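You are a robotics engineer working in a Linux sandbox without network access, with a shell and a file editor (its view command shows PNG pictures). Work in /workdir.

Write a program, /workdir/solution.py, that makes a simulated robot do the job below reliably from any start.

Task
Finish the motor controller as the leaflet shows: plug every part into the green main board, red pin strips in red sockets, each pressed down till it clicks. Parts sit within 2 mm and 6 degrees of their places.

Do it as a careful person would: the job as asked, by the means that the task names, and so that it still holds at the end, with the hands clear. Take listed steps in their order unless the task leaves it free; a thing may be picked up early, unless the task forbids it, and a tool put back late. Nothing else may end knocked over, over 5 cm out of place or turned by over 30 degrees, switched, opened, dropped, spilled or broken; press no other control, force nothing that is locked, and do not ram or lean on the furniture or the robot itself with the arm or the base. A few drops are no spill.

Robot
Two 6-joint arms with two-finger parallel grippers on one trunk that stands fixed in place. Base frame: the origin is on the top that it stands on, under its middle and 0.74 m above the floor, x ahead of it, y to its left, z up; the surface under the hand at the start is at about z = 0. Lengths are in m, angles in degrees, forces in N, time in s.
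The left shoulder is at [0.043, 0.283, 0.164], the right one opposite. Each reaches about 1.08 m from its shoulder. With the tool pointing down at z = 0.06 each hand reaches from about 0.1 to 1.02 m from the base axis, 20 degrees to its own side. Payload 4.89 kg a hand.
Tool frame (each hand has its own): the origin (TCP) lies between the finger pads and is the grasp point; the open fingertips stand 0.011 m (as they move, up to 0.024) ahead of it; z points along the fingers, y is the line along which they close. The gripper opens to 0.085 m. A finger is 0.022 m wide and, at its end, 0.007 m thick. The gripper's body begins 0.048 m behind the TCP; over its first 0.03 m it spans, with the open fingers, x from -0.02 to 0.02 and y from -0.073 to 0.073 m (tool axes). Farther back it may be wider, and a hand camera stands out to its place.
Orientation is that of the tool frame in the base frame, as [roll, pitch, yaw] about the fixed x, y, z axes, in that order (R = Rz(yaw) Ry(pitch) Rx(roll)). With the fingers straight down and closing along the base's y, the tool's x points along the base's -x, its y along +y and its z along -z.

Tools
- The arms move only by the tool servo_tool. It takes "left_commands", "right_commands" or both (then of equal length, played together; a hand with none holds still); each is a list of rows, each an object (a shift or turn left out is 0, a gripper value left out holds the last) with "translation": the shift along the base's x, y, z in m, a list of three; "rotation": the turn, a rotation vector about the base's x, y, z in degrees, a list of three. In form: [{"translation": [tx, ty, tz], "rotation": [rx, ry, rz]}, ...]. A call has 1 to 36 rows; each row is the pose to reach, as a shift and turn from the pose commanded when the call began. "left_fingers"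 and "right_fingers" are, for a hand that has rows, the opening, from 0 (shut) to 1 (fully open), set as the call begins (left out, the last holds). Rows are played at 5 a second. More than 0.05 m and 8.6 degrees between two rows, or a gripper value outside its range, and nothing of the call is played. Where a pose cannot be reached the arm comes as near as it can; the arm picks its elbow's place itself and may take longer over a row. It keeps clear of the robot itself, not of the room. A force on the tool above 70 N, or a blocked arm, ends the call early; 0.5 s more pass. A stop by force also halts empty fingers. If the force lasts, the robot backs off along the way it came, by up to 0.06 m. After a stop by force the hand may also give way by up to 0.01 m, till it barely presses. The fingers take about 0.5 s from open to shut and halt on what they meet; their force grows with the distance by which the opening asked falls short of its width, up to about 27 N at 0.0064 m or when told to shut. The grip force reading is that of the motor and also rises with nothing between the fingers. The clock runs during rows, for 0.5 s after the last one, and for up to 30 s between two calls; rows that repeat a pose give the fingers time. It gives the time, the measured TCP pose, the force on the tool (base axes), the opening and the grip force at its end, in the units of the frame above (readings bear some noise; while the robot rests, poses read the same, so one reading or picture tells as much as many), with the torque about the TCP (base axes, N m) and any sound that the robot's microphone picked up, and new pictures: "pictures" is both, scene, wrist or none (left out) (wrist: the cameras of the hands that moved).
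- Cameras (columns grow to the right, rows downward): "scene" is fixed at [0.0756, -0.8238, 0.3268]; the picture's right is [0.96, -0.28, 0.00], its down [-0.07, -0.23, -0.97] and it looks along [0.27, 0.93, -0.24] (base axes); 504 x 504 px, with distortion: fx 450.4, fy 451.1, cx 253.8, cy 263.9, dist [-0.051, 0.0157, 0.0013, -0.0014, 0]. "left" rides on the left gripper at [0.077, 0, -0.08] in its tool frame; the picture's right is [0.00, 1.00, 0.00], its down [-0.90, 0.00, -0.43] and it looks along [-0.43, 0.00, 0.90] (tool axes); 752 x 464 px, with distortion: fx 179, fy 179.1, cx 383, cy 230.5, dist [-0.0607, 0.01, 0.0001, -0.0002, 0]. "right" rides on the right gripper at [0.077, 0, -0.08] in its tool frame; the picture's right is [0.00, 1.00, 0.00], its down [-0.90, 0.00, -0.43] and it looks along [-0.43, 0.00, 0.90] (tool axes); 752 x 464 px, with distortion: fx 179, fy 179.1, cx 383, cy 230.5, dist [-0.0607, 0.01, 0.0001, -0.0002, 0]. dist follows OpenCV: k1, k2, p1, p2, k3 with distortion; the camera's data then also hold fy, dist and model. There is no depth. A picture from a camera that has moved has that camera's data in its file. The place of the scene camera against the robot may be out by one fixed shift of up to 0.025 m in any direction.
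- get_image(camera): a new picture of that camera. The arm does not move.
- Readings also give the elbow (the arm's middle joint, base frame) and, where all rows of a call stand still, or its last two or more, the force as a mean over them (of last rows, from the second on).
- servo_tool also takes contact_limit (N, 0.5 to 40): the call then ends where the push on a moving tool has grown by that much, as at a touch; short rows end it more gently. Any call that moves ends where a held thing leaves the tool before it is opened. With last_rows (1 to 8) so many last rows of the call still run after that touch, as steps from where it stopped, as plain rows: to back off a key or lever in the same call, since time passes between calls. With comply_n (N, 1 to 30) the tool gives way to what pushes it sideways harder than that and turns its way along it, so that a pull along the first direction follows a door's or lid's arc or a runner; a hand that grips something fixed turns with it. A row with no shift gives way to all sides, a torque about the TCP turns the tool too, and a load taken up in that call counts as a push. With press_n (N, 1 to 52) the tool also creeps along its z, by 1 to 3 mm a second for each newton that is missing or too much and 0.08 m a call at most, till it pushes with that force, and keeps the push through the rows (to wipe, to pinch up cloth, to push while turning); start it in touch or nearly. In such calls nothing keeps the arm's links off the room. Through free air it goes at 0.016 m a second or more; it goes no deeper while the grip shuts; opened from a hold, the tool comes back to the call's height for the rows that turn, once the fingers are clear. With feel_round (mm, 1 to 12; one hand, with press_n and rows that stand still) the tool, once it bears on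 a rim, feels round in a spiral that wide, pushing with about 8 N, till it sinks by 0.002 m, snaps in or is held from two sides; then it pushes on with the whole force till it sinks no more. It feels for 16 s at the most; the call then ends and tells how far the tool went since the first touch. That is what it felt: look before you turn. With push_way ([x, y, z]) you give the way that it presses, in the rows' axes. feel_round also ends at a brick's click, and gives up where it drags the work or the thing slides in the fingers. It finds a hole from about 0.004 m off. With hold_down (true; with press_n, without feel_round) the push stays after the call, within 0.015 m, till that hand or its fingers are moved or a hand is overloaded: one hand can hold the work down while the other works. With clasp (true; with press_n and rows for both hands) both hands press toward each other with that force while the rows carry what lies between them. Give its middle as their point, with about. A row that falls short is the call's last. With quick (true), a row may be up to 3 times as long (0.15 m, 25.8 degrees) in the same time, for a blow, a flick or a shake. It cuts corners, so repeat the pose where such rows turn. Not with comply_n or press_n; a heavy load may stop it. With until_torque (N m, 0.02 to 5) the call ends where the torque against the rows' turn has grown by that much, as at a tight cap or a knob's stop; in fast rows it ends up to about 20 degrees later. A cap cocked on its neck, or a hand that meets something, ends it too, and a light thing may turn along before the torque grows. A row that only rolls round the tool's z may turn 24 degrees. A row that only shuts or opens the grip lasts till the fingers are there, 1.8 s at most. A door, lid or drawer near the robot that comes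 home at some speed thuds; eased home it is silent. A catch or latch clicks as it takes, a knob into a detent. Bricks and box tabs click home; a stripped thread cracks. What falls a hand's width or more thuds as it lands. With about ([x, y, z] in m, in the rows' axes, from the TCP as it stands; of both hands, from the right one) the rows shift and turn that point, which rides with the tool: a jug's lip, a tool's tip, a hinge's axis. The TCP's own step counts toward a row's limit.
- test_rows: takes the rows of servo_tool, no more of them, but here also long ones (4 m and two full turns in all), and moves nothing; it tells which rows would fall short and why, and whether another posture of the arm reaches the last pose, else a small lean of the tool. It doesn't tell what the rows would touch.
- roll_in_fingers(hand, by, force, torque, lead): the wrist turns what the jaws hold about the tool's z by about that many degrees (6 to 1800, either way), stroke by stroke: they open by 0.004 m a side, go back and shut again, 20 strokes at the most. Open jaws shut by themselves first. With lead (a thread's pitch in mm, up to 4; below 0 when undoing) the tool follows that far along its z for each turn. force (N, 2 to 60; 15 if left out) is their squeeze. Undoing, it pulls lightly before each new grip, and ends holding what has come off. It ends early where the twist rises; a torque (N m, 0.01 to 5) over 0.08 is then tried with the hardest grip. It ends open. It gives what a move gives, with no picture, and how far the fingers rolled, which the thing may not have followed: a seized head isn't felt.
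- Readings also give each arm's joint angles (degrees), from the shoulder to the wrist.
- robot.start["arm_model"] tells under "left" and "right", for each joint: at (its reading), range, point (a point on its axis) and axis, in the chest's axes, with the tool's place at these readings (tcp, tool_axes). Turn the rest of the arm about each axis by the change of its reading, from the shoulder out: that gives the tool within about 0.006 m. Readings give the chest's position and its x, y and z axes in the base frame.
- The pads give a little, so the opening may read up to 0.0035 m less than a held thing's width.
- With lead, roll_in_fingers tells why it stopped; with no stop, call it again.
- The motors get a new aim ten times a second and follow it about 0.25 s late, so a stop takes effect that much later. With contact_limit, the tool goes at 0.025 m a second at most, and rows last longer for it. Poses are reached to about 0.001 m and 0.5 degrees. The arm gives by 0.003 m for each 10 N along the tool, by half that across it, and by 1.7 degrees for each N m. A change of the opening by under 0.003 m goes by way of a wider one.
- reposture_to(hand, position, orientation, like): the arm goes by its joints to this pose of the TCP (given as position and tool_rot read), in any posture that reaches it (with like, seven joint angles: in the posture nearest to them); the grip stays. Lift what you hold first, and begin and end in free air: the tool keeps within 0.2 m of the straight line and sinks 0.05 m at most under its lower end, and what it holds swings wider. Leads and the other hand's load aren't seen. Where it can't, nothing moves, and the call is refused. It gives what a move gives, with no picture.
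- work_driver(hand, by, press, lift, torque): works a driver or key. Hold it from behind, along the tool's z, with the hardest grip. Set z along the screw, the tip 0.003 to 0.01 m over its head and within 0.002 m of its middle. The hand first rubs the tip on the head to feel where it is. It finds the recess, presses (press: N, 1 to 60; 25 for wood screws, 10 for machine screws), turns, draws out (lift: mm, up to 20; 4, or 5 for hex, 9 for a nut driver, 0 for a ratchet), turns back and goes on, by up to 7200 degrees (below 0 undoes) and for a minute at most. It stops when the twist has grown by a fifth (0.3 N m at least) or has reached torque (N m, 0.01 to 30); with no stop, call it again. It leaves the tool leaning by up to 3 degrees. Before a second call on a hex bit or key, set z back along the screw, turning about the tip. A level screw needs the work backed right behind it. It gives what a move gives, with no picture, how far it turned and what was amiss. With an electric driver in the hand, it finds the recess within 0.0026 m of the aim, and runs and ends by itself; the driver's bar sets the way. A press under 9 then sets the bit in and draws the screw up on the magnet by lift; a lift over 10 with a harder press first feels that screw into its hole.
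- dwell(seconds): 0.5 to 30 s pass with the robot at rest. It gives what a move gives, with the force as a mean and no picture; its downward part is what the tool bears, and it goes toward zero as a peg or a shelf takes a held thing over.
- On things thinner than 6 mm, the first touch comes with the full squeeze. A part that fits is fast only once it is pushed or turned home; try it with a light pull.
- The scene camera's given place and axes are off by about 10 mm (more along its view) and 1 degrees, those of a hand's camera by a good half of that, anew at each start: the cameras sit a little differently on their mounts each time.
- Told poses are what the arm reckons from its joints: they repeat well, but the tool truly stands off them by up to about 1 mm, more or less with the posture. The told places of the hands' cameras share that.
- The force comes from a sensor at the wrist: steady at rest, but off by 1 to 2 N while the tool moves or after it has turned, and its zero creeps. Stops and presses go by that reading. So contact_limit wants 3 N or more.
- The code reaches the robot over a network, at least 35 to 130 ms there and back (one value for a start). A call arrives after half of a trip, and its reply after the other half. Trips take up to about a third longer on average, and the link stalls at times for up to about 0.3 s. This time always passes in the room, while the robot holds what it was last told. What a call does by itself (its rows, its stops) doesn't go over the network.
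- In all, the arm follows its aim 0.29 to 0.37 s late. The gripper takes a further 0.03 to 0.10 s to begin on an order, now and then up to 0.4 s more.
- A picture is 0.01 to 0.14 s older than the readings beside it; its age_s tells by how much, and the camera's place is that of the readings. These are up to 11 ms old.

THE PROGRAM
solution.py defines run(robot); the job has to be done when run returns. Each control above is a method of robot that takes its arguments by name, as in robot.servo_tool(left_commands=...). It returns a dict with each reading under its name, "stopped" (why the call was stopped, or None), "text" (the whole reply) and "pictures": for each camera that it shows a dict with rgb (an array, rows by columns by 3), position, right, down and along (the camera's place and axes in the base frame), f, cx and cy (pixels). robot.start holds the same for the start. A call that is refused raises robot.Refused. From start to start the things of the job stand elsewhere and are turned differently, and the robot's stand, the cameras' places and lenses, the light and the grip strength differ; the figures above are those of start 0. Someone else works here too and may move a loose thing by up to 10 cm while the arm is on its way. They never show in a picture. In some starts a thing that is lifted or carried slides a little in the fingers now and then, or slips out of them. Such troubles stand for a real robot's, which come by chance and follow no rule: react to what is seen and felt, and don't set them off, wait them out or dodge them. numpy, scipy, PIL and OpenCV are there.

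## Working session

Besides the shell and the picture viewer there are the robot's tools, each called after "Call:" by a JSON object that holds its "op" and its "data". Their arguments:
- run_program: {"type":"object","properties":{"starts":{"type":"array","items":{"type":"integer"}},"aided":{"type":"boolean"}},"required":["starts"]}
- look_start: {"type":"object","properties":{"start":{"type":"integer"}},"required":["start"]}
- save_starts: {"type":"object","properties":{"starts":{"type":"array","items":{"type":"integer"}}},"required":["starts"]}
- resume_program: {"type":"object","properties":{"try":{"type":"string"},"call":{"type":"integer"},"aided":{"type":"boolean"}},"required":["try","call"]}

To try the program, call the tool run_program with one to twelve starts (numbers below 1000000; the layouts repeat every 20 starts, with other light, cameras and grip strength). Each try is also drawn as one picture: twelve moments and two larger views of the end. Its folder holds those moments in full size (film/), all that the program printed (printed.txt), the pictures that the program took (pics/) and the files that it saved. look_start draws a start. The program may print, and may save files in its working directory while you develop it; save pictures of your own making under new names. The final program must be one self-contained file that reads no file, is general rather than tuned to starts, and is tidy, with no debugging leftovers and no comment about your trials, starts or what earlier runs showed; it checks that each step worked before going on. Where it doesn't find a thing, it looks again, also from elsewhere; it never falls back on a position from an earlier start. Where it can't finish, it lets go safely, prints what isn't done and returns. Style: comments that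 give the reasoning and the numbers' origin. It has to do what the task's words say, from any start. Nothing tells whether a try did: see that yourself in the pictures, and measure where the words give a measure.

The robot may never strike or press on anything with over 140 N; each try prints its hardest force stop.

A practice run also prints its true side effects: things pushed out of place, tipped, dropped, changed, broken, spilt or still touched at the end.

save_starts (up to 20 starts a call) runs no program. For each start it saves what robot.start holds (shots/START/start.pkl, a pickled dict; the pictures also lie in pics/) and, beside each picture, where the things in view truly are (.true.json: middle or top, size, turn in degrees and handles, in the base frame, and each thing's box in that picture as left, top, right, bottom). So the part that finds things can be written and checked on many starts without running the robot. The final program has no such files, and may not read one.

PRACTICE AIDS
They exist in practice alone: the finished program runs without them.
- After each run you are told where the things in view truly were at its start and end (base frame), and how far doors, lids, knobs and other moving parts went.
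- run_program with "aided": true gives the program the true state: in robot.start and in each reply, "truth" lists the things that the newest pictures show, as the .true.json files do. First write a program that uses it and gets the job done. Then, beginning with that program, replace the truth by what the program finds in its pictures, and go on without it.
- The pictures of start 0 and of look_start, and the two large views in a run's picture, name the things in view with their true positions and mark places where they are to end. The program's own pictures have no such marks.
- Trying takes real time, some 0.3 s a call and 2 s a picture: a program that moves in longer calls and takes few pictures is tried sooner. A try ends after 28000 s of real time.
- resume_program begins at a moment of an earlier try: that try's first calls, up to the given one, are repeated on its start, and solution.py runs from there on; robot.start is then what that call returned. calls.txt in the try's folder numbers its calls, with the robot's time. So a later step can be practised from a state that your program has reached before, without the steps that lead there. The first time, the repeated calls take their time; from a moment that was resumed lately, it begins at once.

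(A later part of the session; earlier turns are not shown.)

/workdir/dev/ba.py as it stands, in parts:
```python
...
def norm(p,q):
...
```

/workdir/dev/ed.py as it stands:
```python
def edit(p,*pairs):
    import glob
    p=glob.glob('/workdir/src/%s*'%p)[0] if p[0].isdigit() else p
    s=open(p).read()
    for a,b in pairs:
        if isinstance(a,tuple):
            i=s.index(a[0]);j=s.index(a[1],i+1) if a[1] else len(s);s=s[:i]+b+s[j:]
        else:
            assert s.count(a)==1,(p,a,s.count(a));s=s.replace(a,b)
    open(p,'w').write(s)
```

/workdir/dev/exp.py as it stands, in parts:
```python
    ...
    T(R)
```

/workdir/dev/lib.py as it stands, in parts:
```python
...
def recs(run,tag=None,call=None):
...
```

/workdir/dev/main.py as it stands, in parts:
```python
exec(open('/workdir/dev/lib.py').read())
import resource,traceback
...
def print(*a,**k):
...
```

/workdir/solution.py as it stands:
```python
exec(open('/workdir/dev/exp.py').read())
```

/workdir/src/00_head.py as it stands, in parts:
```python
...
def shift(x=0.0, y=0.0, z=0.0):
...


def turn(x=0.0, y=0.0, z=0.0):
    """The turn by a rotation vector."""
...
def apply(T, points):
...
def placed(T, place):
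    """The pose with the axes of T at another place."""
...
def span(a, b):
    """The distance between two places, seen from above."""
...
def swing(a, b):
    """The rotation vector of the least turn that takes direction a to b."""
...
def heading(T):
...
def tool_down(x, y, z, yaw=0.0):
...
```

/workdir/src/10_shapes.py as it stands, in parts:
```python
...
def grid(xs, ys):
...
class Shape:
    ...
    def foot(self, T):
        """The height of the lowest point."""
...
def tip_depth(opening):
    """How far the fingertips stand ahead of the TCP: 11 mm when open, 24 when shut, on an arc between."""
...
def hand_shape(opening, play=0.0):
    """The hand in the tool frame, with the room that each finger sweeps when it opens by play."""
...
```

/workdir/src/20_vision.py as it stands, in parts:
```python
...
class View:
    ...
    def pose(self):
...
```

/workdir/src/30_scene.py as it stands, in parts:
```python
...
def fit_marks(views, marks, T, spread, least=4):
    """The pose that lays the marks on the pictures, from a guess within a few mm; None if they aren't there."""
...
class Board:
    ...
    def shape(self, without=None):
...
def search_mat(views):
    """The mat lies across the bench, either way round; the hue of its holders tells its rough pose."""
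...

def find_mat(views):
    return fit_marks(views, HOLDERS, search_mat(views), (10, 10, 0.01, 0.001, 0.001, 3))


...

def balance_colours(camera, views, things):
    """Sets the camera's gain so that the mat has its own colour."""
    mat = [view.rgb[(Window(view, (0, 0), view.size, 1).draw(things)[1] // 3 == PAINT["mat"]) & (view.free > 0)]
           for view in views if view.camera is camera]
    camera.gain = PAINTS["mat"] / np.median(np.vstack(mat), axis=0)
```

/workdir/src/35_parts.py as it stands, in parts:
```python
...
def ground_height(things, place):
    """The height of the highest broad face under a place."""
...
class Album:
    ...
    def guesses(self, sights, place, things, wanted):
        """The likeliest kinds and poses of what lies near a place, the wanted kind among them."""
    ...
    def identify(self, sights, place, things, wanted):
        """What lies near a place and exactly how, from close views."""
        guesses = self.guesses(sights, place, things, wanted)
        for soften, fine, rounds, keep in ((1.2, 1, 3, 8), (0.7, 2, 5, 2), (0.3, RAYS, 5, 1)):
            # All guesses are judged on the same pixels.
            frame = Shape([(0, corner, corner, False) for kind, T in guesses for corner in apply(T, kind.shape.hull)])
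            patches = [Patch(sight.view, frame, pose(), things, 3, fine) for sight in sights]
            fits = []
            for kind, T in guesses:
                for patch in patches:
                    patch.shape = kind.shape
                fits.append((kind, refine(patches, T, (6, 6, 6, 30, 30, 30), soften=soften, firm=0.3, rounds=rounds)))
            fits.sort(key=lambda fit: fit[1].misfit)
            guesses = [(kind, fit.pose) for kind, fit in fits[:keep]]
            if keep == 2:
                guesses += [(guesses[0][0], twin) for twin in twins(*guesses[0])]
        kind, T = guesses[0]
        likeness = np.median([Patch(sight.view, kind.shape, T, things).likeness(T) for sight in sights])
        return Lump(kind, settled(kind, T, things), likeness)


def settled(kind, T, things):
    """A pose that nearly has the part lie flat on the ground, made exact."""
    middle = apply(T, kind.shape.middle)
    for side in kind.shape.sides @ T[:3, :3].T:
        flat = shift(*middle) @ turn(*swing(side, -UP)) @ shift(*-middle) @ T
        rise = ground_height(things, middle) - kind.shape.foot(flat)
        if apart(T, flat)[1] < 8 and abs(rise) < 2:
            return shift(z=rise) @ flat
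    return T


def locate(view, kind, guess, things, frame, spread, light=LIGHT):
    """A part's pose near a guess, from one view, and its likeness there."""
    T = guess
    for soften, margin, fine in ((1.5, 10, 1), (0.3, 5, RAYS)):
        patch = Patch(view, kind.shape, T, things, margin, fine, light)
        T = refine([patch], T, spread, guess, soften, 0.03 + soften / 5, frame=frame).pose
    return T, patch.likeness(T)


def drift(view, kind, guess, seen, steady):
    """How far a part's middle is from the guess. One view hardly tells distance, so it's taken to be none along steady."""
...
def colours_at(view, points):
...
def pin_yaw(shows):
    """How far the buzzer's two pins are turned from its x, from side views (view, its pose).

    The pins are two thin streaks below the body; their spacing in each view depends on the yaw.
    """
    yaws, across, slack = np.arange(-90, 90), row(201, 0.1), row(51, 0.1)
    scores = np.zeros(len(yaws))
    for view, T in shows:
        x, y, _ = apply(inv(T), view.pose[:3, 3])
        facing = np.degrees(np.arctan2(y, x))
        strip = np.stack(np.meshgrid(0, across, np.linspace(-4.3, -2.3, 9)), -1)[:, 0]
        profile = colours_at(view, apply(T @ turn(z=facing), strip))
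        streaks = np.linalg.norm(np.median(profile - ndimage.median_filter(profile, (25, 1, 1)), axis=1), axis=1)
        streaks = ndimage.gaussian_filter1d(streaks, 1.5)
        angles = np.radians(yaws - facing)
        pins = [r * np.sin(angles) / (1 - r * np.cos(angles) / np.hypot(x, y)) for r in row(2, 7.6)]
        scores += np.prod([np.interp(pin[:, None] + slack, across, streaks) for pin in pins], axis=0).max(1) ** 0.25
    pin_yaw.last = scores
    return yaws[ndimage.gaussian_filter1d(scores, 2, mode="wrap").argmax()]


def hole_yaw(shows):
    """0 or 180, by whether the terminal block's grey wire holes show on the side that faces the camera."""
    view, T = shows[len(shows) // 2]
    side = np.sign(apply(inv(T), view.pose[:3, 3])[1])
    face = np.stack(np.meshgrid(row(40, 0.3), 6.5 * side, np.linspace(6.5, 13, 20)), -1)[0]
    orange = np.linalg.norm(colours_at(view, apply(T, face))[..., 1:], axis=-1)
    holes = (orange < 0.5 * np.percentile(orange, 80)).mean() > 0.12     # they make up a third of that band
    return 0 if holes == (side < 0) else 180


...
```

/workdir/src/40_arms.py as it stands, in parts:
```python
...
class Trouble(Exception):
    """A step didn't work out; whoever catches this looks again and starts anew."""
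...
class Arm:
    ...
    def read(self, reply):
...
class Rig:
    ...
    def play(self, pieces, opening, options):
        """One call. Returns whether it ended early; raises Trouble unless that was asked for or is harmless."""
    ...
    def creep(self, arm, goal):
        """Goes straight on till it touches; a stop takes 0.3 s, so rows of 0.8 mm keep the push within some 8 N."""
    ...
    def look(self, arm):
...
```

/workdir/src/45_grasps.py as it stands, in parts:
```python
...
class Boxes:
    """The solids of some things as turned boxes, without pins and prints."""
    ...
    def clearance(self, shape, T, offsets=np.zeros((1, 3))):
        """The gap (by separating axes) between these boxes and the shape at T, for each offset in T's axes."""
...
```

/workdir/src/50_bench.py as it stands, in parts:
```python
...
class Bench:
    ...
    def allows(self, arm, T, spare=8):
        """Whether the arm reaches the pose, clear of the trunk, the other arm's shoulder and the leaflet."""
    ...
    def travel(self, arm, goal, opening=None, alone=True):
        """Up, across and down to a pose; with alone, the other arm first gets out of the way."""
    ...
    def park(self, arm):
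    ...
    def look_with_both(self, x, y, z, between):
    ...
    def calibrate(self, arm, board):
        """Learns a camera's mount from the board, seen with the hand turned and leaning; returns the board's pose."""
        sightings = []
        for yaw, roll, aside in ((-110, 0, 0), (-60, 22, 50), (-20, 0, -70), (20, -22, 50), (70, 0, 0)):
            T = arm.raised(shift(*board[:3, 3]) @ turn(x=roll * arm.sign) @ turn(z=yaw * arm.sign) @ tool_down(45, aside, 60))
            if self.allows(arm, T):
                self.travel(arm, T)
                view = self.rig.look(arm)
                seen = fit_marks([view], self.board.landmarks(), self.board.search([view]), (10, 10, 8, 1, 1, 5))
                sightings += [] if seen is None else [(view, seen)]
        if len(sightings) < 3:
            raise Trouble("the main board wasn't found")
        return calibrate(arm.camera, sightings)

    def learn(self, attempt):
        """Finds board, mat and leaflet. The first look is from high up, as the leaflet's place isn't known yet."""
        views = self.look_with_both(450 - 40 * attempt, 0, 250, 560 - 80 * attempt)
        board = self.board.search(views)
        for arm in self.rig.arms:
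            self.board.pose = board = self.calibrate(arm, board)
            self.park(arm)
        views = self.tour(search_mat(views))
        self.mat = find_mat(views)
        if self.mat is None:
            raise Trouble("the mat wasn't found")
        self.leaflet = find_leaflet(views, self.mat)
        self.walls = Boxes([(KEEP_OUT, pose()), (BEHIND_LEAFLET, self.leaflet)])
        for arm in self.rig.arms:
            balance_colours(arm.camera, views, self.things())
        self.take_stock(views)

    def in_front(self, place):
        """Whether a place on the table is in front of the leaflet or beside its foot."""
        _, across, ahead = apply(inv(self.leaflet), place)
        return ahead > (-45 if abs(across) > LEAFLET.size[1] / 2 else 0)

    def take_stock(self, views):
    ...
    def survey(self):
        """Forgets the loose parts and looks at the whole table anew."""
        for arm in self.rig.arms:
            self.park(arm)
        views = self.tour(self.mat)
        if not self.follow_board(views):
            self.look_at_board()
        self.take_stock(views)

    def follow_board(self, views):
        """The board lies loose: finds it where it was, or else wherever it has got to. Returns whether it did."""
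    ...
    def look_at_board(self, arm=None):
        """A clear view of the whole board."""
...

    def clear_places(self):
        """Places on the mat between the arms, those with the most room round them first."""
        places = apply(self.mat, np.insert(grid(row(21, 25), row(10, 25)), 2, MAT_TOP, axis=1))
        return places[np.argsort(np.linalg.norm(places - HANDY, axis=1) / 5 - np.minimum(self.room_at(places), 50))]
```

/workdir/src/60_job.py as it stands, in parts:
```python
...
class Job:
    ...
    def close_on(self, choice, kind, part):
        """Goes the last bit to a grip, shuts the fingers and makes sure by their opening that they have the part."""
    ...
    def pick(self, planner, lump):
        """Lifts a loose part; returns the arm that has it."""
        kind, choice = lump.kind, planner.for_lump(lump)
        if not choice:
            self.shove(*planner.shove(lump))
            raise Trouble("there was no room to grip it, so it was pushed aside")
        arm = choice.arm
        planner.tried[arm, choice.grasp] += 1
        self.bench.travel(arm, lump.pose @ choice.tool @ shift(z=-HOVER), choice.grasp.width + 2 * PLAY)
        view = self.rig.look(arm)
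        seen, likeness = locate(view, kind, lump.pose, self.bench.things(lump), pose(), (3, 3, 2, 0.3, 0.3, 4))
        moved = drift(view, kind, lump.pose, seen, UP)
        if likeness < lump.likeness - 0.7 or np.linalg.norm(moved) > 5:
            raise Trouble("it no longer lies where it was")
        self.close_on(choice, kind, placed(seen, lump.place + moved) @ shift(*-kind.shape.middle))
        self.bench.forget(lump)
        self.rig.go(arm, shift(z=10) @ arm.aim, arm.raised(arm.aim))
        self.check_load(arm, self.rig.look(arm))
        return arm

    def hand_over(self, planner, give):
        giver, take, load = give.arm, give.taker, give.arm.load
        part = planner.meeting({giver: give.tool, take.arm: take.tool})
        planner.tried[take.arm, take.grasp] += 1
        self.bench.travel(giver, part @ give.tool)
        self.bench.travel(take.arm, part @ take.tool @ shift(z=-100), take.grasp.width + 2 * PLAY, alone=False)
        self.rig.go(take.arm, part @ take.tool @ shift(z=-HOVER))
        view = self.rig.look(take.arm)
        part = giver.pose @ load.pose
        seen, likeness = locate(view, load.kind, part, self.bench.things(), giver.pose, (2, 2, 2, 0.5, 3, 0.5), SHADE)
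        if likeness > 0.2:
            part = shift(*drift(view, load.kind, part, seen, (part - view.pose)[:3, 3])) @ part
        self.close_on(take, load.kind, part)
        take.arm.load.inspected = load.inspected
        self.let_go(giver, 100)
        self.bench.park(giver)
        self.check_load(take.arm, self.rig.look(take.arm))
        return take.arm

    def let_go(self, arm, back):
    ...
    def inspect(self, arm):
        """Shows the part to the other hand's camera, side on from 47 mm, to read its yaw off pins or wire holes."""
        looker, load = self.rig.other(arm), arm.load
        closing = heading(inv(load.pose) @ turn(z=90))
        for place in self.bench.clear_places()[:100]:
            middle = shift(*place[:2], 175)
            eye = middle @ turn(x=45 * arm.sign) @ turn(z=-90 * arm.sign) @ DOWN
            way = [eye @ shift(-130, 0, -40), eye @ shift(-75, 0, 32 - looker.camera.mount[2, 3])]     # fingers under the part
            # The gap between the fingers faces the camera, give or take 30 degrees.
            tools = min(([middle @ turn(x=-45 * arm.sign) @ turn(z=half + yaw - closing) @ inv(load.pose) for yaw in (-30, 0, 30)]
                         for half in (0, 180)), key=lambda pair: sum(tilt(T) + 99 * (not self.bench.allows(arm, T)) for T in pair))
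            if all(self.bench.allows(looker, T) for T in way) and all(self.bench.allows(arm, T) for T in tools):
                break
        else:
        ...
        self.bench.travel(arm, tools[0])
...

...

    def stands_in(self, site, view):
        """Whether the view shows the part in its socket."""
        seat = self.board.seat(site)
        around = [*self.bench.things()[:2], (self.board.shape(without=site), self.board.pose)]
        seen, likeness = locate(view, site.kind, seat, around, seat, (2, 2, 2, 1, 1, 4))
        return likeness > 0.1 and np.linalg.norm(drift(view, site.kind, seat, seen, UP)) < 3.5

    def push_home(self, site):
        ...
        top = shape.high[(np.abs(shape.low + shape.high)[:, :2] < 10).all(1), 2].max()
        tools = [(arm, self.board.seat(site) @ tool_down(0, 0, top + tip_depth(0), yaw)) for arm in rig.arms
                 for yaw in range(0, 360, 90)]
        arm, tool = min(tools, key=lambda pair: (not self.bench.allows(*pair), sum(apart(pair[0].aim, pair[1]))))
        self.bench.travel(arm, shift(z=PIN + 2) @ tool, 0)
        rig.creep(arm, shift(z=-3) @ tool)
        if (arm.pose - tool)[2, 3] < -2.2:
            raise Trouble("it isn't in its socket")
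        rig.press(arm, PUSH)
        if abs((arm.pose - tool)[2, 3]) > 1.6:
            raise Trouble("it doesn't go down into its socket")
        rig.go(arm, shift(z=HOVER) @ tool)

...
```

View /workdir/o.png

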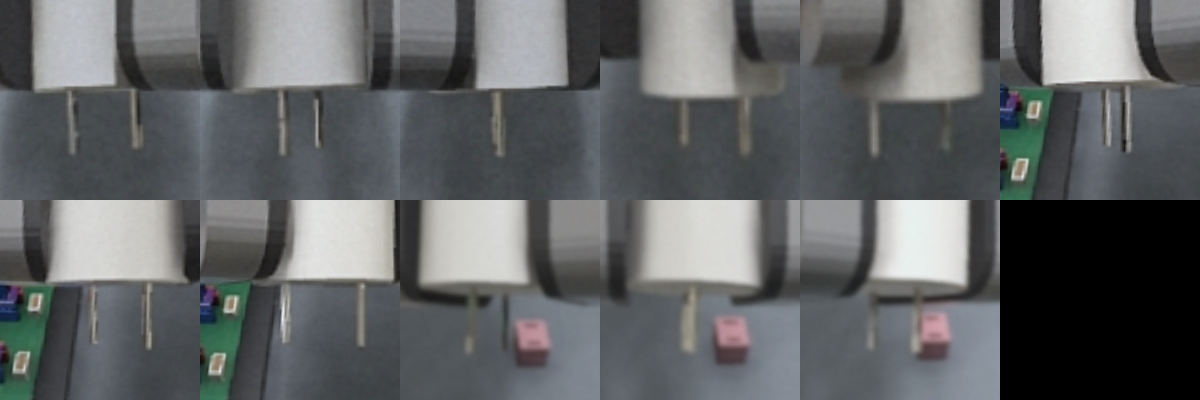

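```bash
cd /workdir; cat > /tmp/e.py <<'E'
exec(open('dev/ed.py').read())
edit('35',(("    yaws, across, slack = ","def hole_yaw"),'''    yaws, across = np.arange(-90, 90), row(201, 0.1)
    scores = np.zeros(len(yaws))
    for view, T in shows:
        x, y, _ = apply(inv(T), view.pose[:3, 3])
        facing = np.degrees(np.arctan2(y, x))
        strip = np.stack(np.meshgrid(0, across, np.linspace(-4.3, -2.3, 9)), -1)[:, 0]
        profile = colours_at(view, apply(T @ turn(z=facing), strip))
        streaks = np.linalg.norm(np.median(profile - ndimage.median_filter(profile, (35, 1, 1)), axis=1), axis=1)
        angles = np.radians(yaws - facing)[:, None]
        pins = np.max([np.exp(-(across - r * np.sin(angles) / (1 - r * np.cos(angles) / np.hypot(x, y))) ** 2 / 0.3)
                       for r in row(2, 7.6)], axis=0)
        pins /= np.linalg.norm(pins, axis=1, keepdims=True)
        slid = np.array([np.roll(streaks, step) for step in range(-25, 26)])     # the grip is known to 2.5 mm
        scores += (pins @ slid.T).max(1) / (np.linalg.norm(streaks) + 1e-9)
    return yaws[scores.argmax()]


'''),
(("def settled(","def locate("),'''def resting(kind, T, things, within):
    """The poses, within an angle of T, in which the part lies flat on the ground; the steadiest first."""
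    middle = apply(T, kind.shape.middle)
    for side in kind.shape.sides @ T[:3, :3].T:
        if -side[2] > np.cos(np.radians(within)):
            flat = shift(*middle) @ turn(*swing(side, -UP)) @ shift(*-middle) @ T
            yield shift(z=ground_height(things, middle) - kind.shape.foot(flat)) @ flat


def settled(kind, T, things):
    """A pose that nearly has the part lie flat on the ground, made exact."""
    return next((flat for flat in resting(kind, T, things, 8) if abs(apply(flat - T, kind.shape.middle)[2]) < 2), T)


'''),
("""            if keep == 2:
""","""            if keep > 1:
                guesses += [(kind, flat) for kind, T in guesses[:keep // 2]
                            for flat in itertools.islice(resting(kind, T, things, 35), 1)]
            if keep == 2:
"""))
edit('30',("""def find_mat(views):
    return fit_marks(views, HOLDERS, search_mat(views), (10, 10, 0.01, 0.001, 0.001, 3))
""","""def fit_mat(views, T):
    return fit_marks(views, HOLDERS, T, (10, 10, 0.01, 0.001, 0.001, 3))
"""),
("def balance_colours(",'''def balance_brightness(view):
    """Sets the camera's gain roughly: mat and table, which fill most of the picture, are of middling brightness."""
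    view.camera.gain = np.full(3, 128 / max(np.median(view.rgb[view.free > 0]), 1))
    return view


def balance_colours('''))
edit('50',("                view = self.rig.look(arm)\n                seen = fit_marks","                view = balance_brightness(self.rig.look(arm))\n                seen = fit_marks"),
("        views = self.look_with_both(450 - 40 * attempt, 0, 250, 560 - 80 * attempt)\n","        views = list(map(balance_brightness, self.look_with_both(450 - 40 * attempt, 0, 250, 560 - 50 * attempt)))\n"),
("find_mat(views)","fit_mat(views, search_mat(views))"),
("        if not self.follow_board(views):\n            self.look_at_board()\n","        self.mat = next((T for T in (fit_mat(views, T) for T in (self.mat, search_mat(views))) if T is not None), self.mat)\n        if not self.follow_board(views):\n            self.look_at_board()\n"),
("is in front of the leaflet or beside its foot.","is in front of the leaflet or beside its foot, and off the robot's own feet."),
("        return ahead > (-45 if abs(across) > LEAFLET.size[1] / 2 else 0)\n","        return ahead > (-45 if abs(across) > LEAFLET.size[1] / 2 else 0) and all(\n            span(place, arm.shoulder) > 125 for arm in self.rig.arms)\n"),
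("    def clear_places(",'''    def foothold(self, arm):
        """Where the other hand, shut and leaning away, can hold down what lies under this one."""
        other, hand, things = self.rig.other(arm), hand_shape(0), self.things()
        level = ground_height(things, arm.aim[:3, 3])
        boxes = Boxes([*things, (hand_shape(arm.opening), arm.aim)])
        for x, y in sorted(grid(row(15, 15), range(45, 200, 15)), key=np.linalg.norm):
            place = arm.aim[:3, 3] + (x, y * other.sign, 0)
            T = shift(*place) @ turn(x=-40 * other.sign) @ DOWN @ shift(z=-tip_depth(0))
            T = shift(z=level + 4 - hand.foot(T)) @ T
            if abs(ground_height(things, place) - level) < 1 and boxes.clearance(hand, T)[0] > 3 and self.allows(other, T):
                return T
        raise Trouble("it is stuck, and there is no room to hold down what it sticks in")

    def clear_places('''))
edit('60',("        self.close_on(choice, kind, placed(seen, lump.place + moved) @ shift(*-kind.shape.middle))\n","""        unloaded = arm.force[2]
        self.close_on(choice, kind, placed(seen, lump.place + moved) @ shift(*-kind.shape.middle))
        self.rig.go(arm, shift(z=3) @ arm.aim)
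        if unloaded - arm.force[2] > TOUCH + 1:      # no part weighs more than 0.2 N
            self.pull_out(arm, unloaded)
"""),
("    def hand_over(",'''    def pull_out(self, arm, unloaded):
        """Draws out a part that sticks in a holder, while the other hand keeps the mat from coming along."""
        rig, other = self.rig, self.rig.other(arm)
        load, arm.load = arm.load, None              # should this fail, the part is let go where it is
        foothold = self.bench.foothold(arm)
        self.bench.travel(other, foothold, 0, alone=False)
        rig.creep(other, shift(z=-16) @ foothold)
        rig.play({other: [other.aim] * 3}, None, dict(press_n=20, push_way=[0, 0, -1], hold_down=True))
        for _ in range(8):
            rig.go(arm, shift(z=1.5) @ arm.aim)
        stuck = unloaded - arm.force[2] > TOUCH + 1
        if stuck:
            rig.go(arm, shift(z=-12) @ arm.aim)
        else:
            arm.load = load
        self.let_go(other, 40)
        self.bench.park(other)
        if stuck:
            raise Trouble("it is stuck")

    def hand_over('''),
("for yaw in (-30, 0, 30)]","for yaw in row(5, 18)]"),("give or take 30 degrees","give or take 36 degrees"),
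("        tools = [(arm, self.board.seat(site) @ tool_down(0, 0, top + tip_depth(0), yaw)) for arm in rig.arms\n                 for yaw in range(0, 360, 90)]\n",
 "        seat = self.board.seat(site)\n        tools = [(arm, tool_down(*seat[:2, 3], SOCKET_TOP + top + tip_depth(0), heading(seat) + yaw))\n                 for arm in rig.arms for yaw in range(0, 360, 90)]\n"),
("shift(z=-3) @ tool)\n        if (arm.pose - tool)[2, 3] < -2.2:","shift(z=-4.5) @ tool)\n        if (arm.pose - tool)[2, 3] < -3:"),
("        if abs((arm.pose - tool)[2, 3]) > 1.6:\n","        if (arm.pose - tool)[2, 3] > 0.9:            # under this push a seated part yields by up to 2 mm\n"))
E
python3 /tmp/e.py; cat > dev/t15.py <<'E'
exec(open('/workdir/dev/lib.py').read())
for run in sorted(glob.glob('runs/01[1468]*/rec.pkl')):
  run=run.split('/')[1]
  for c,a,tr in list(recs(run,'yaw'))[:1]:
    S=a[0] if len(a)==1 else a[1] if isinstance(a[1],list) else a[0]
    y=pin_yaw(S);old=[l for l in open(f'runs/{run}/log.txt') if '  yaw' in l][0].split()[3];print(run,y,old,end=' | ')
print()
R={}
for run in sorted(glob.glob('runs/018*/rec.pkl')):
  run=run.split('/')[1];log=open(f'runs/{run}/log.txt').read().split('\n')
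  calls=[int(l[1:].split()[0]) for l in log if 'stands_in' in l][:2]
  for c,(V,T,filled),tr in recs(run,'board',calls):
    B=Board();B.pose=T
    for s,f in zip(B.sites,filled): s.filled=f
    for s in B.sites:
        seat=B.seat(s);seen,l=locate(V[0],s.kind,seat,[(B.shape(s),T)],seat,(2,2,2,1,1,4));p=apply(seat,s.kind.shape.middle)
        there=any(s.kind.name in t['name'] and span(np.array(t['centre'])*1e3,p)<3 for t in tr)
        R.setdefault((s.kind.name[:6],there),[]).append('%.2f/%.0f'%(l,np.linalg.norm(drift(V[0],s.kind,seat,seen,UP))))
for k,v in sorted(R.items()): print(k,*sorted(v,key=lambda x:float(x.split('/')[0])*(1 if k[1] else -1))[:6])
E
python3 dev/t15.py
```

```text
011_start3 -83 -27 | 011_start7 -27 -57 | 016_start0 34 35 | 016_start15 -44 -44 | 016_start18 9 8 | 016_start4 -42 -42 | 018_start1 -8 -7 | 018_start10 -63 -64 | 018_start5 1 0 | 018_start6 -32 -33 | 018_start8 -33 -33 | 018_start9 25 23 | 
('buzzer', False) -1.18/3 -1.40/2 -1.45/2 -1.48/3 -1.60/2 -2.10/1
('proces', False) 0.32/4 -3.29/3
('proces', True) 0.08/0 0.15/0 0.29/0 0.34/0 0.45/0
('radio ', False) -0.95/1 -1.03/1 -1.51/1 -2.11/1 -2.35/1 -2.67/2
('radio ', True) -0.26/3
('red bl', False) -3.37/4 -4.05/5 -4.50/5 -5.39/6 -5.42/4 -5.98/3
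('relay', False) -2.06/1 -2.21/4 -2.36/4 -2.74/2 -3.09/2 -6.44/3
('steppe', False) -2.15/1
('steppe', True) 0.19/0 0.23/0 0.31/0 0.37/1 0.39/0 0.39/1
('termin', False) -1.13/4 -1.19/4 -1.72/4 -2.04/4 -2.08/3 -2.91/3
('yellow', False) -1.92/2 -1.95/3 -4.28/1 -5.64/1 -6.64/2 -8.59/2
```

```bash
cd /workdir && echo "exec(open('/workdir/dev/main.py').read())" > solution.py && wc -l src/*.py && cat dev/main.py
```

```text
   99 src/00_head.py
  158 src/10_shapes.py
   28 src/15_kinds.py
  286 src/20_vision.py
  141 src/30_scene.py
  305 src/35_parts.py
  167 src/40_arms.py
  129 src/45_grasps.py
  222 src/50_bench.py
  132 src/55_planner.py
  273 src/60_job.py
 1940 total
exec(open('/workdir/dev/lib.py').read())
import resource,traceback
LOG=open('log.txt','w',buffering=1);REC=[];G={'n':0,'t':0,'truth':[],'call':0}
def log(*a): print('[%d %.0f]'%(G['call'],G['t']),*a,file=LOG)
_print=print
def print(*a,**k):
    if 'file' not in k: log('PRINT',*a);a=('[%d]'%G['call'],*a)
    _print(*a,**k)
KNOWN=('time','left_','right_','chest','left joints','right joints')
def extra(o): return [l[:150] for l in o['text'].split('\n') if l and not l.startswith(KNOWN)]
def r1(x): return np.round(x,1)
def fr(T): return '%s h%.1f l%.1f'%(r1(T[:3,3]),heading(T),lean(T))
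def truth_of(kind,p,R=np.eye(3)):
    t=min((t for t in G['truth'] if kind in t['name']),key=lambda t:np.linalg.norm(np.array(t['centre'])*1e3-p),default=None)
    return '' if t is None else 'TRUE d%s y%d t%d'%(r1((np.array(t['centre'])*1e3-p)@R),t['yaw'],t['tilt'])
class Spy:
    def __init__(s,r): s.r=r;s.start=r.start;s.Refused=r.Refused
    def servo_tool(s,**k):
        o=s.r.servo_tool(**k);G['call']+=1;G['t']=o['time'];e=extra(o);opt={a:b for a,b in k.items() if a in('contact_limit','press_n','feel_round')}
        for h in ('left','right'):
            if h+'_commands' in k and (e or opt or k.get(h+'_fingers')==0): log('  ',h[0],opt or '',r1(np.array(o[h+'_position'])*1e3),'F',o[h+'_force'],'op %.1f'%(o[h+'_opening']*1e3),[x.replace('the force on the tool changed by as much as was asked','TOUCH').split('; the commanded')[0] for x in e] or '')
        return o
    def get_image(s,**k):
        o=s.r.get_image(**k);G['call']+=1;G['n']+=1;G['truth']=o.get('truth',[]);return o
def wrapped(owner,name,after=None,before=None):
    f=owner[name] if isinstance(owner,dict) else getattr(owner,name)
    def g(*a,**k):
        if before: before(*a,**k)
        r=f(*a,**k)
        if after: after(r,*a,**k)
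        return r
    owner.__setitem__(name,g) if isinstance(owner,dict) else setattr(owner,name,g)
def slim(x):
    if isinstance(x,View): return ('view',x.number,{k:getattr(x,k) for k in ('told','focal','centre','lens','size')},x.camera.mount,x.camera.gain,slim(x.hands))
    if isinstance(x,Sight): return slim(x.view)
    if isinstance(x,Shape): return ('shape',x.paint,x.low,x.high,x.round)
    if isinstance(x,Kind): return ('kind',x.name)
    if isinstance(x,(list,tuple)): return [slim(y) for y in x]
    return x
RECF=open('rec.pkl','wb')
def rec(tag,*a): pickle.dump((tag,G['call'],slim(a),G['truth']),RECF);RECF.flush()
def a_look(v,*a): v.number=G['call']
wrapped(Rig,'look',a_look)
def a_loc(r,view,kind,guess,things,frame,*a):
    raw,like=r;m=kind.shape.middle;R=frame[:3,:3];rec('locate',view,kind,guess,things,frame,*a);who=sys._getframe(2).f_code.co_name
    st={'check_load':R[:,0],'hand_over':(guess-view.pose)[:3,3]}.get(who,UP)
    log('  ',who,'like %.2f'%like,r1(drift(view,kind,guess,raw,st)@R),r1(turn_between(guess,raw)@R),truth_of(kind.name,apply(guess,m),R),'h%.0f l%.0f'%(heading(guess),lean(guess)))
wrapped(globals(),'locate',a_loc)
def a_id(l,s,sights,place,things,k):
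    rec('identify',sights,place,things,k);log('  identify',r1(place),l.kind.name[:6],'like %.2f'%l.likeness,fr(l.pose)+' '+truth_of(l.kind.name,l.place) if l.likeness>.1 else '')
wrapped(Album,'identify',a_id)
def a_yaw(y,S): rec('yaw',S);T=S[-1][1]@turn(z=y);log('  yaw',y)
for n in ('pin_yaw','hole_yaw'): wrapped(globals(),n,a_yaw)
def a_cal(T,c,S): log('cal',len(S),r1(step_between(pose(),c.mount)),fr(T),'rms %.2f'%c.res.std(),truth_of('main',T[:3,3]))
wrapped(globals(),'calibrate',a_cal,lambda c,S:rec('cal',S))
wrapped(Bench,'follow_board',lambda r,s,*a:log('  board',r and fr(s.board.pose)),lambda s,v,*a:rec('board',v,s.board.pose,[x.filled for x in s.board.sites]))
wrapped(Bench,'take_stock',lambda r,s,v:(rec('stock',v,s.things()),log('stock',len(s.hints),'mat',fr(s.mat),'leaf',fr(s.leaflet))))
def desc(c):
    f=c.grasp.frame;return '%s%s%.0f/%.0f%s'%(c.arm.side[0].upper(),'xyz'[abs(f[:3,1]).argmax()],c.grasp.width,tilt(f),r1(apply(c.tool,(0,0,tip_depth(c.grasp.width)))))+(' > '+desc(c.taker) if c.taker else '')
for n in ('for_lump','for_load'): wrapped(Planner,n,lambda c,*a,n=n:log(' ',n,c and '%s (%.1f)'%(desc(c),c.score)))
wrapped(Job,'fill',before=lambda s,site,*a:log('FILL',site.kind.name,site.place))
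wrapped(Planner,'shove',lambda r,*a:log('  SHOVE',r[0].side,fr(r[1]),fr(r[2])))
wrapped(Job,'push_home',lambda r,j,s:log('  home',r1(min((a.aim[2,3] for a in j.rig.arms))-30)))
_run=run
def run(robot):
    try: _run(Spy(robot))
    except Exception: log(traceback.format_exc());raise
    log('END cpu %.0f s, mem %d MB'%(time.process_time(),resource.getrusage(0).ru_maxrss/1024))
def a_end(r,job):
    arm=job.rig.arms[0]
    for a in job.rig.arms:
        job.rig.look(a)
        if sum('main' in t['name'] for t in G['truth']): break
    B=[t for t in G['truth'] if 'main' in t['name']]
    if not B: return
    B=shift(*np.array(B[0]['centre'][:2])*1e3,SOCKET_TOP)@turn(z=B[0]['yaw']);bad=[]
    for s in job.board.sites:
        p=apply(B@shift(*s.place),s.kind.shape.middle);t=min((t for t in G['truth'] if s.kind.name in t['name']),key=lambda t:np.linalg.norm(np.array(t['centre'])*1e3-p),default=None)
        if t is None: bad.append(s.kind.name+' unseen');continue
        d=np.array(t['centre'])*1e3-p;y=wrap(t['yaw']-heading(B));y=wrap(2*y)/2 if s.kind.reversible else y
        if np.linalg.norm(d)>1.7 or abs(y)>3 or t['tilt']>2: bad.append('%s %s y%d t%d'%(s.kind.name,r1(d),y,t['tilt']))
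    log('VERDICT',bad or 'ok')
wrapped(Job,'run',a_end)
```

```bash
cd /workdir && cat src/60_job.py
```

```text
# ------------------------------------------------------------------ the job

PUSH = 30                # N, enough for the stiffest socket
ATTEMPTS = 8             # at one socket before going on to the next


class Job:
    def __init__(self, robot):
        self.rig = Rig(robot)
        self.bench = Bench(self.rig)
        self.board = self.bench.board
        self.upset = False       # whether something went wrong since the table was last looked over

    # ---- taking hold

    def close_on(self, choice, kind, part):
        """Goes the last bit to a grip, shuts the fingers and makes sure by their opening that they have the part."""
        arm, goal = choice.arm, part @ choice.tool
        self.rig.go(arm, goal @ shift(z=2 - HOVER), goal, contact_limit=TOUCH + 1)
        if apart(goal, arm.pose)[0] > 2.5:
            raise Trouble("the fingers met something on their way to it")
        self.rig.grip(arm, 0)
        if abs(arm.opening - choice.grasp.width) > 2.2:
            raise Trouble("the fingers didn't get it as planned")
        # The pads centre and square the part; along them it stays where it was.
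        x, _, z = (inv(arm.pose) @ goal)[:3, 3]
        arm.load = Load(kind, shift(x, 0, z) @ inv(choice.tool), arm.opening)

    def check_load(self, arm, view):
        """Follows the part if it has slid or swung between the pads."""
        load = arm.load
        if abs(arm.opening - load.width) > 2.2:
            raise Trouble("it has shifted in the fingers")
        guess = arm.pose @ load.pose
        seen, _ = locate(view, load.kind, guess, self.bench.things(), arm.pose, (2, 0.5, 2, 0.7, 5, 0.7), SHADE)
        # Less than 4 mm or 20 degrees is within the scatter of this look into the fingers' shade.
        slid = drift(view, load.kind, guess, seen, arm.pose[:3, 0]) @ arm.pose[:3, 2]
        swung = turn_between(guess, seen) @ arm.pose[:3, 1]
        if abs(slid) > 4 or abs(swung) > 20:
            middle = apply(load.pose, load.kind.shape.middle)
            load.pose = shift(z=slid) @ shift(*middle) @ turn(y=swung * (abs(swung) > 20)) @ shift(*-middle) @ load.pose

    def shove(self, arm, start, end):
        self.bench.travel(arm, shift(z=HOVER) @ start, 0)
        if not self.rig.go(arm, start, contact_limit=TOUCH):
            self.rig.creep(arm, end)

    def pick(self, planner, lump):
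        """Lifts a loose part; returns the arm that has it."""
        kind, choice = lump.kind, planner.for_lump(lump)
        if not choice:
            self.shove(*planner.shove(lump))
            raise Trouble("there was no room to grip it, so it was pushed aside")
        arm = choice.arm
        planner.tried[arm, choice.grasp] += 1
        self.bench.travel(arm, lump.pose @ choice.tool @ shift(z=-HOVER), choice.grasp.width + 2 * PLAY)
        view = self.rig.look(arm)
        seen, likeness = locate(view, kind, lump.pose, self.bench.things(lump), pose(), (3, 3, 2, 0.3, 0.3, 4))
        moved = drift(view, kind, lump.pose, seen, UP)
        if likeness < lump.likeness - 0.7 or np.linalg.norm(moved) > 5:
            raise Trouble("it no longer lies where it was")
        unloaded = arm.force[2]
        self.close_on(choice, kind, placed(seen, lump.place + moved) @ shift(*-kind.shape.middle))
        self.rig.go(arm, shift(z=3) @ arm.aim)
        if unloaded - arm.force[2] > TOUCH + 1:      # no part weighs more than 0.2 N
            self.pull_out(arm, unloaded)
        self.bench.forget(lump)
        self.rig.go(arm, shift(z=10) @ arm.aim, arm.raised(arm.aim))
        self.check_load(arm, self.rig.look(arm))
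        return arm

    def pull_out(self, arm, unloaded):
        """Draws out a part that sticks in a holder, while the other hand keeps the mat from coming along."""
        rig, other = self.rig, self.rig.other(arm)
        load, arm.load = arm.load, None              # should this fail, the part is let go where it is
        foothold = self.bench.foothold(arm)
        self.bench.travel(other, foothold, 0, alone=False)
        rig.creep(other, shift(z=-16) @ foothold)
        rig.play({other: [other.aim] * 3}, None, dict(press_n=20, push_way=[0, 0, -1], hold_down=True))
        for _ in range(8):
            rig.go(arm, shift(z=1.5) @ arm.aim)
        stuck = unloaded - arm.force[2] > TOUCH + 1
        if stuck:
            rig.go(arm, shift(z=-12) @ arm.aim)
        else:
            arm.load = load
        self.let_go(other, 40)
        self.bench.park(other)
        if stuck:
            raise Trouble("it is stuck")

    def hand_over(self, planner, give):
        giver, take, load = give.arm, give.taker, give.arm.load
        part = planner.meeting({giver: give.tool, take.arm: take.tool})
        planner.tried[take.arm, take.grasp] += 1
        self.bench.travel(giver, part @ give.tool)
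        self.bench.travel(take.arm, part @ take.tool @ shift(z=-100), take.grasp.width + 2 * PLAY, alone=False)
        self.rig.go(take.arm, part @ take.tool @ shift(z=-HOVER))
        view = self.rig.look(take.arm)
        part = giver.pose @ load.pose
        seen, likeness = locate(view, load.kind, part, self.bench.things(), giver.pose, (2, 2, 2, 0.5, 3, 0.5), SHADE)
        if likeness > 0.2:
            part = shift(*drift(view, load.kind, part, seen, (part - view.pose)[:3, 3])) @ part
        self.close_on(take, load.kind, part)
        take.arm.load.inspected = load.inspected
        self.let_go(giver, 100)
        self.bench.park(giver)
        self.check_load(take.arm, self.rig.look(take.arm))
        return take.arm

    def let_go(self, arm, back):
        arm.load = None
        self.rig.grip(arm, arm.opening + 2 * LET_GO)
        self.rig.go(arm, arm.aim @ shift(z=-8), arm.aim @ shift(z=-20), arm.aim @ shift(z=-back))

    def inspect(self, arm):
        """Shows the part to the other hand's camera, side on from 47 mm, to read its yaw off pins or wire holes."""
        looker, load = self.rig.other(arm), arm.load
        closing = heading(inv(load.pose) @ turn(z=90))
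        for place in self.bench.clear_places()[:100]:
            middle = shift(*place[:2], 175)
            eye = middle @ turn(x=45 * arm.sign) @ turn(z=-90 * arm.sign) @ DOWN
            way = [eye @ shift(-130, 0, -40), eye @ shift(-75, 0, 32 - looker.camera.mount[2, 3])]     # fingers under the part
            # The gap between the fingers faces the camera, give or take 36 degrees.
            tools = min(([middle @ turn(x=-45 * arm.sign) @ turn(z=half + yaw - closing) @ inv(load.pose) for yaw in row(5, 18)]
                         for half in (0, 180)), key=lambda pair: sum(tilt(T) + 99 * (not self.bench.allows(arm, T)) for T in pair))
            if all(self.bench.allows(looker, T) for T in way) and all(self.bench.allows(arm, T) for T in tools):
                break
        else:
            raise Trouble("there is no place to look at it")
        self.bench.travel(arm, tools[0])
        self.bench.travel(looker, way[0], 0, alone=False)
        self.rig.go(looker, way[1])
        shows = []
        for tool in tools:
            self.rig.go(arm, tool)
            shows.append((self.rig.look(looker), arm.pose @ load.pose))
        self.rig.go(looker, way[0])
        load.pose = load.pose @ turn(z=pin_yaw(shows) if load.kind.reversible else hole_yaw(shows))
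        load.inspected = True

    # ---- plugging in

    def plug(self, arm, site):
        """Sets the pins in the socket, presses and lets go; returns whether it clicked."""
        load, rig = arm.load, self.rig

        def above(height):
            return self.board.seat(site) @ shift(z=height) @ inv(load.pose)

        def to_go():
            return (arm.pose - above(0))[2, 3]

        def hover(height):
            if span(above(height)[:3, 3], arm.aim[:3, 3]) > 5:
                self.bench.travel(arm, above(height))
            else:
                rig.go(arm, above(height))

        def sight(height):
            hover(height)
            view = rig.look(arm)
            self.check_load(arm, view)
            if not self.bench.follow_board([view.masked((load.kind.shape, arm.pose @ load.pose))]):
                self.bench.look_at_board(arm)        # a leaning hand may hide most of the board

        clicks = rig.clicks
        sight(40)
        for reach in (2.5, 3.5, 4.5):
            sight(PIN + 8)
            hover(PIN + 4)
            rig.creep(arm, above(-1))
            touch = to_go()
            if rig.clicks == clicks and touch > 3.5:     # the pins stand on the socket, beside their holes
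                rig.press(arm, 12, feel_round=reach)
            if rig.clicks > clicks or to_go() < max(3.5, touch - 2.5):
                break
        else:
            raise Trouble("its pins didn't find the socket")
        if rig.clicks == clicks:
            rig.press(arm, PUSH)
        self.let_go(arm, 45)
        return rig.clicks > clicks

    def stands_in(self, site, view):
        """Whether the view shows the part in its socket."""
        seat = self.board.seat(site)
        around = [*self.bench.things()[:2], (self.board.shape(without=site), self.board.pose)]
        seen, likeness = locate(view, site.kind, seat, around, seat, (2, 2, 2, 1, 1, 4))
        return likeness > 0.1 and np.linalg.norm(drift(view, site.kind, seat, seen, UP)) < 3.5

    def push_home(self, site):
        """Presses a part that stands in its socket down with shut fingers, which also levels it, and feels its height."""
        shape, rig = site.kind.shape, self.rig
        top = shape.high[(np.abs(shape.low + shape.high)[:, :2] < 10).all(1), 2].max()
        seat = self.board.seat(site)
        tools = [(arm, tool_down(*seat[:2, 3], SOCKET_TOP + top + tip_depth(0), heading(seat) + yaw))
                 for arm in rig.arms for yaw in range(0, 360, 90)]
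        arm, tool = min(tools, key=lambda pair: (not self.bench.allows(*pair), sum(apart(pair[0].aim, pair[1]))))
        self.bench.travel(arm, shift(z=PIN + 2) @ tool, 0)
        rig.creep(arm, shift(z=-4.5) @ tool)
        if (arm.pose - tool)[2, 3] < -3:
            raise Trouble("it isn't in its socket")
        rig.press(arm, PUSH)
        if (arm.pose - tool)[2, 3] > 0.9:            # under this push a seated part yields by up to 2 mm
            raise Trouble("it doesn't go down into its socket")
        rig.go(arm, shift(z=HOVER) @ tool)

    def set_down(self, arm):
        """Lays the held part on a clear place of the mat."""
        shape = arm.load.kind.shape
        for place in self.bench.clear_places():
            T = shift(*place - apply(arm.aim @ arm.load.pose, shape.middle)) @ arm.aim
            T = shift(z=MAT_TOP + 0.5 - min(shape.foot(T @ arm.load.pose), hand_shape(arm.opening, LET_GO).foot(T))) @ T
            if self.bench.allows(arm, T):
                self.bench.travel(arm, shift(z=15) @ T)
                self.rig.go(arm, T, contact_limit=TOUCH)
                return self.let_go(arm, HOVER)
        raise Trouble("there is no place to lay it down")

    def recover(self):
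        """Ends with both hands empty and out of the way."""
        for arm in sorted(self.rig.arms, key=lambda arm: arm.load is not None):
            if arm.load:
                self.set_down(arm)
            elif apart(arm.aim, arm.rest)[0] > 5:
                self.let_go(arm, HOVER)
            self.bench.park(arm)

    def bring(self, planner, lump):
        """Takes a loose part to the socket, through as many hands and looks as it needs; returns whether it clicked."""
        arm = self.pick(planner, lump)
        for _ in range(5):
            choice = planner.for_load(arm)
            if choice.taker:
                arm = self.hand_over(planner, choice)
            elif lump.kind.hides_yaw and not arm.load.inspected:
                self.inspect(arm)
            else:
                return self.plug(arm, planner.site)
        raise Trouble("no grip on it suits the socket")

    def fill(self, site):
        planner = Planner(self.bench, site)
        self.rig.last_held = None
        for _ in range(ATTEMPTS):
            try:
                if self.upset:
                    self.recover()
                    self.bench.survey()
                    self.upset = False
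                lump = self.bench.find(site.kind, self.rig.last_held)
                clicked = not lump.enters(self.board.seat(site)) and self.bring(planner, lump)
                if not clicked and not self.stands_in(site, self.bench.look_at_board()):
                    raise Trouble("it doesn't stand in its socket")
                self.push_home(site)
                site.filled = True
                return self.bench.forget(lump)
            except Trouble as trouble:
                print(f"{site.kind.name}: {trouble}")
                self.upset = True

    def run(self):
        self.bench.learn(0)
        for site in self.board.sites:
            self.fill(site)
        self.recover()


def run(robot):
    Job(robot).run()
```

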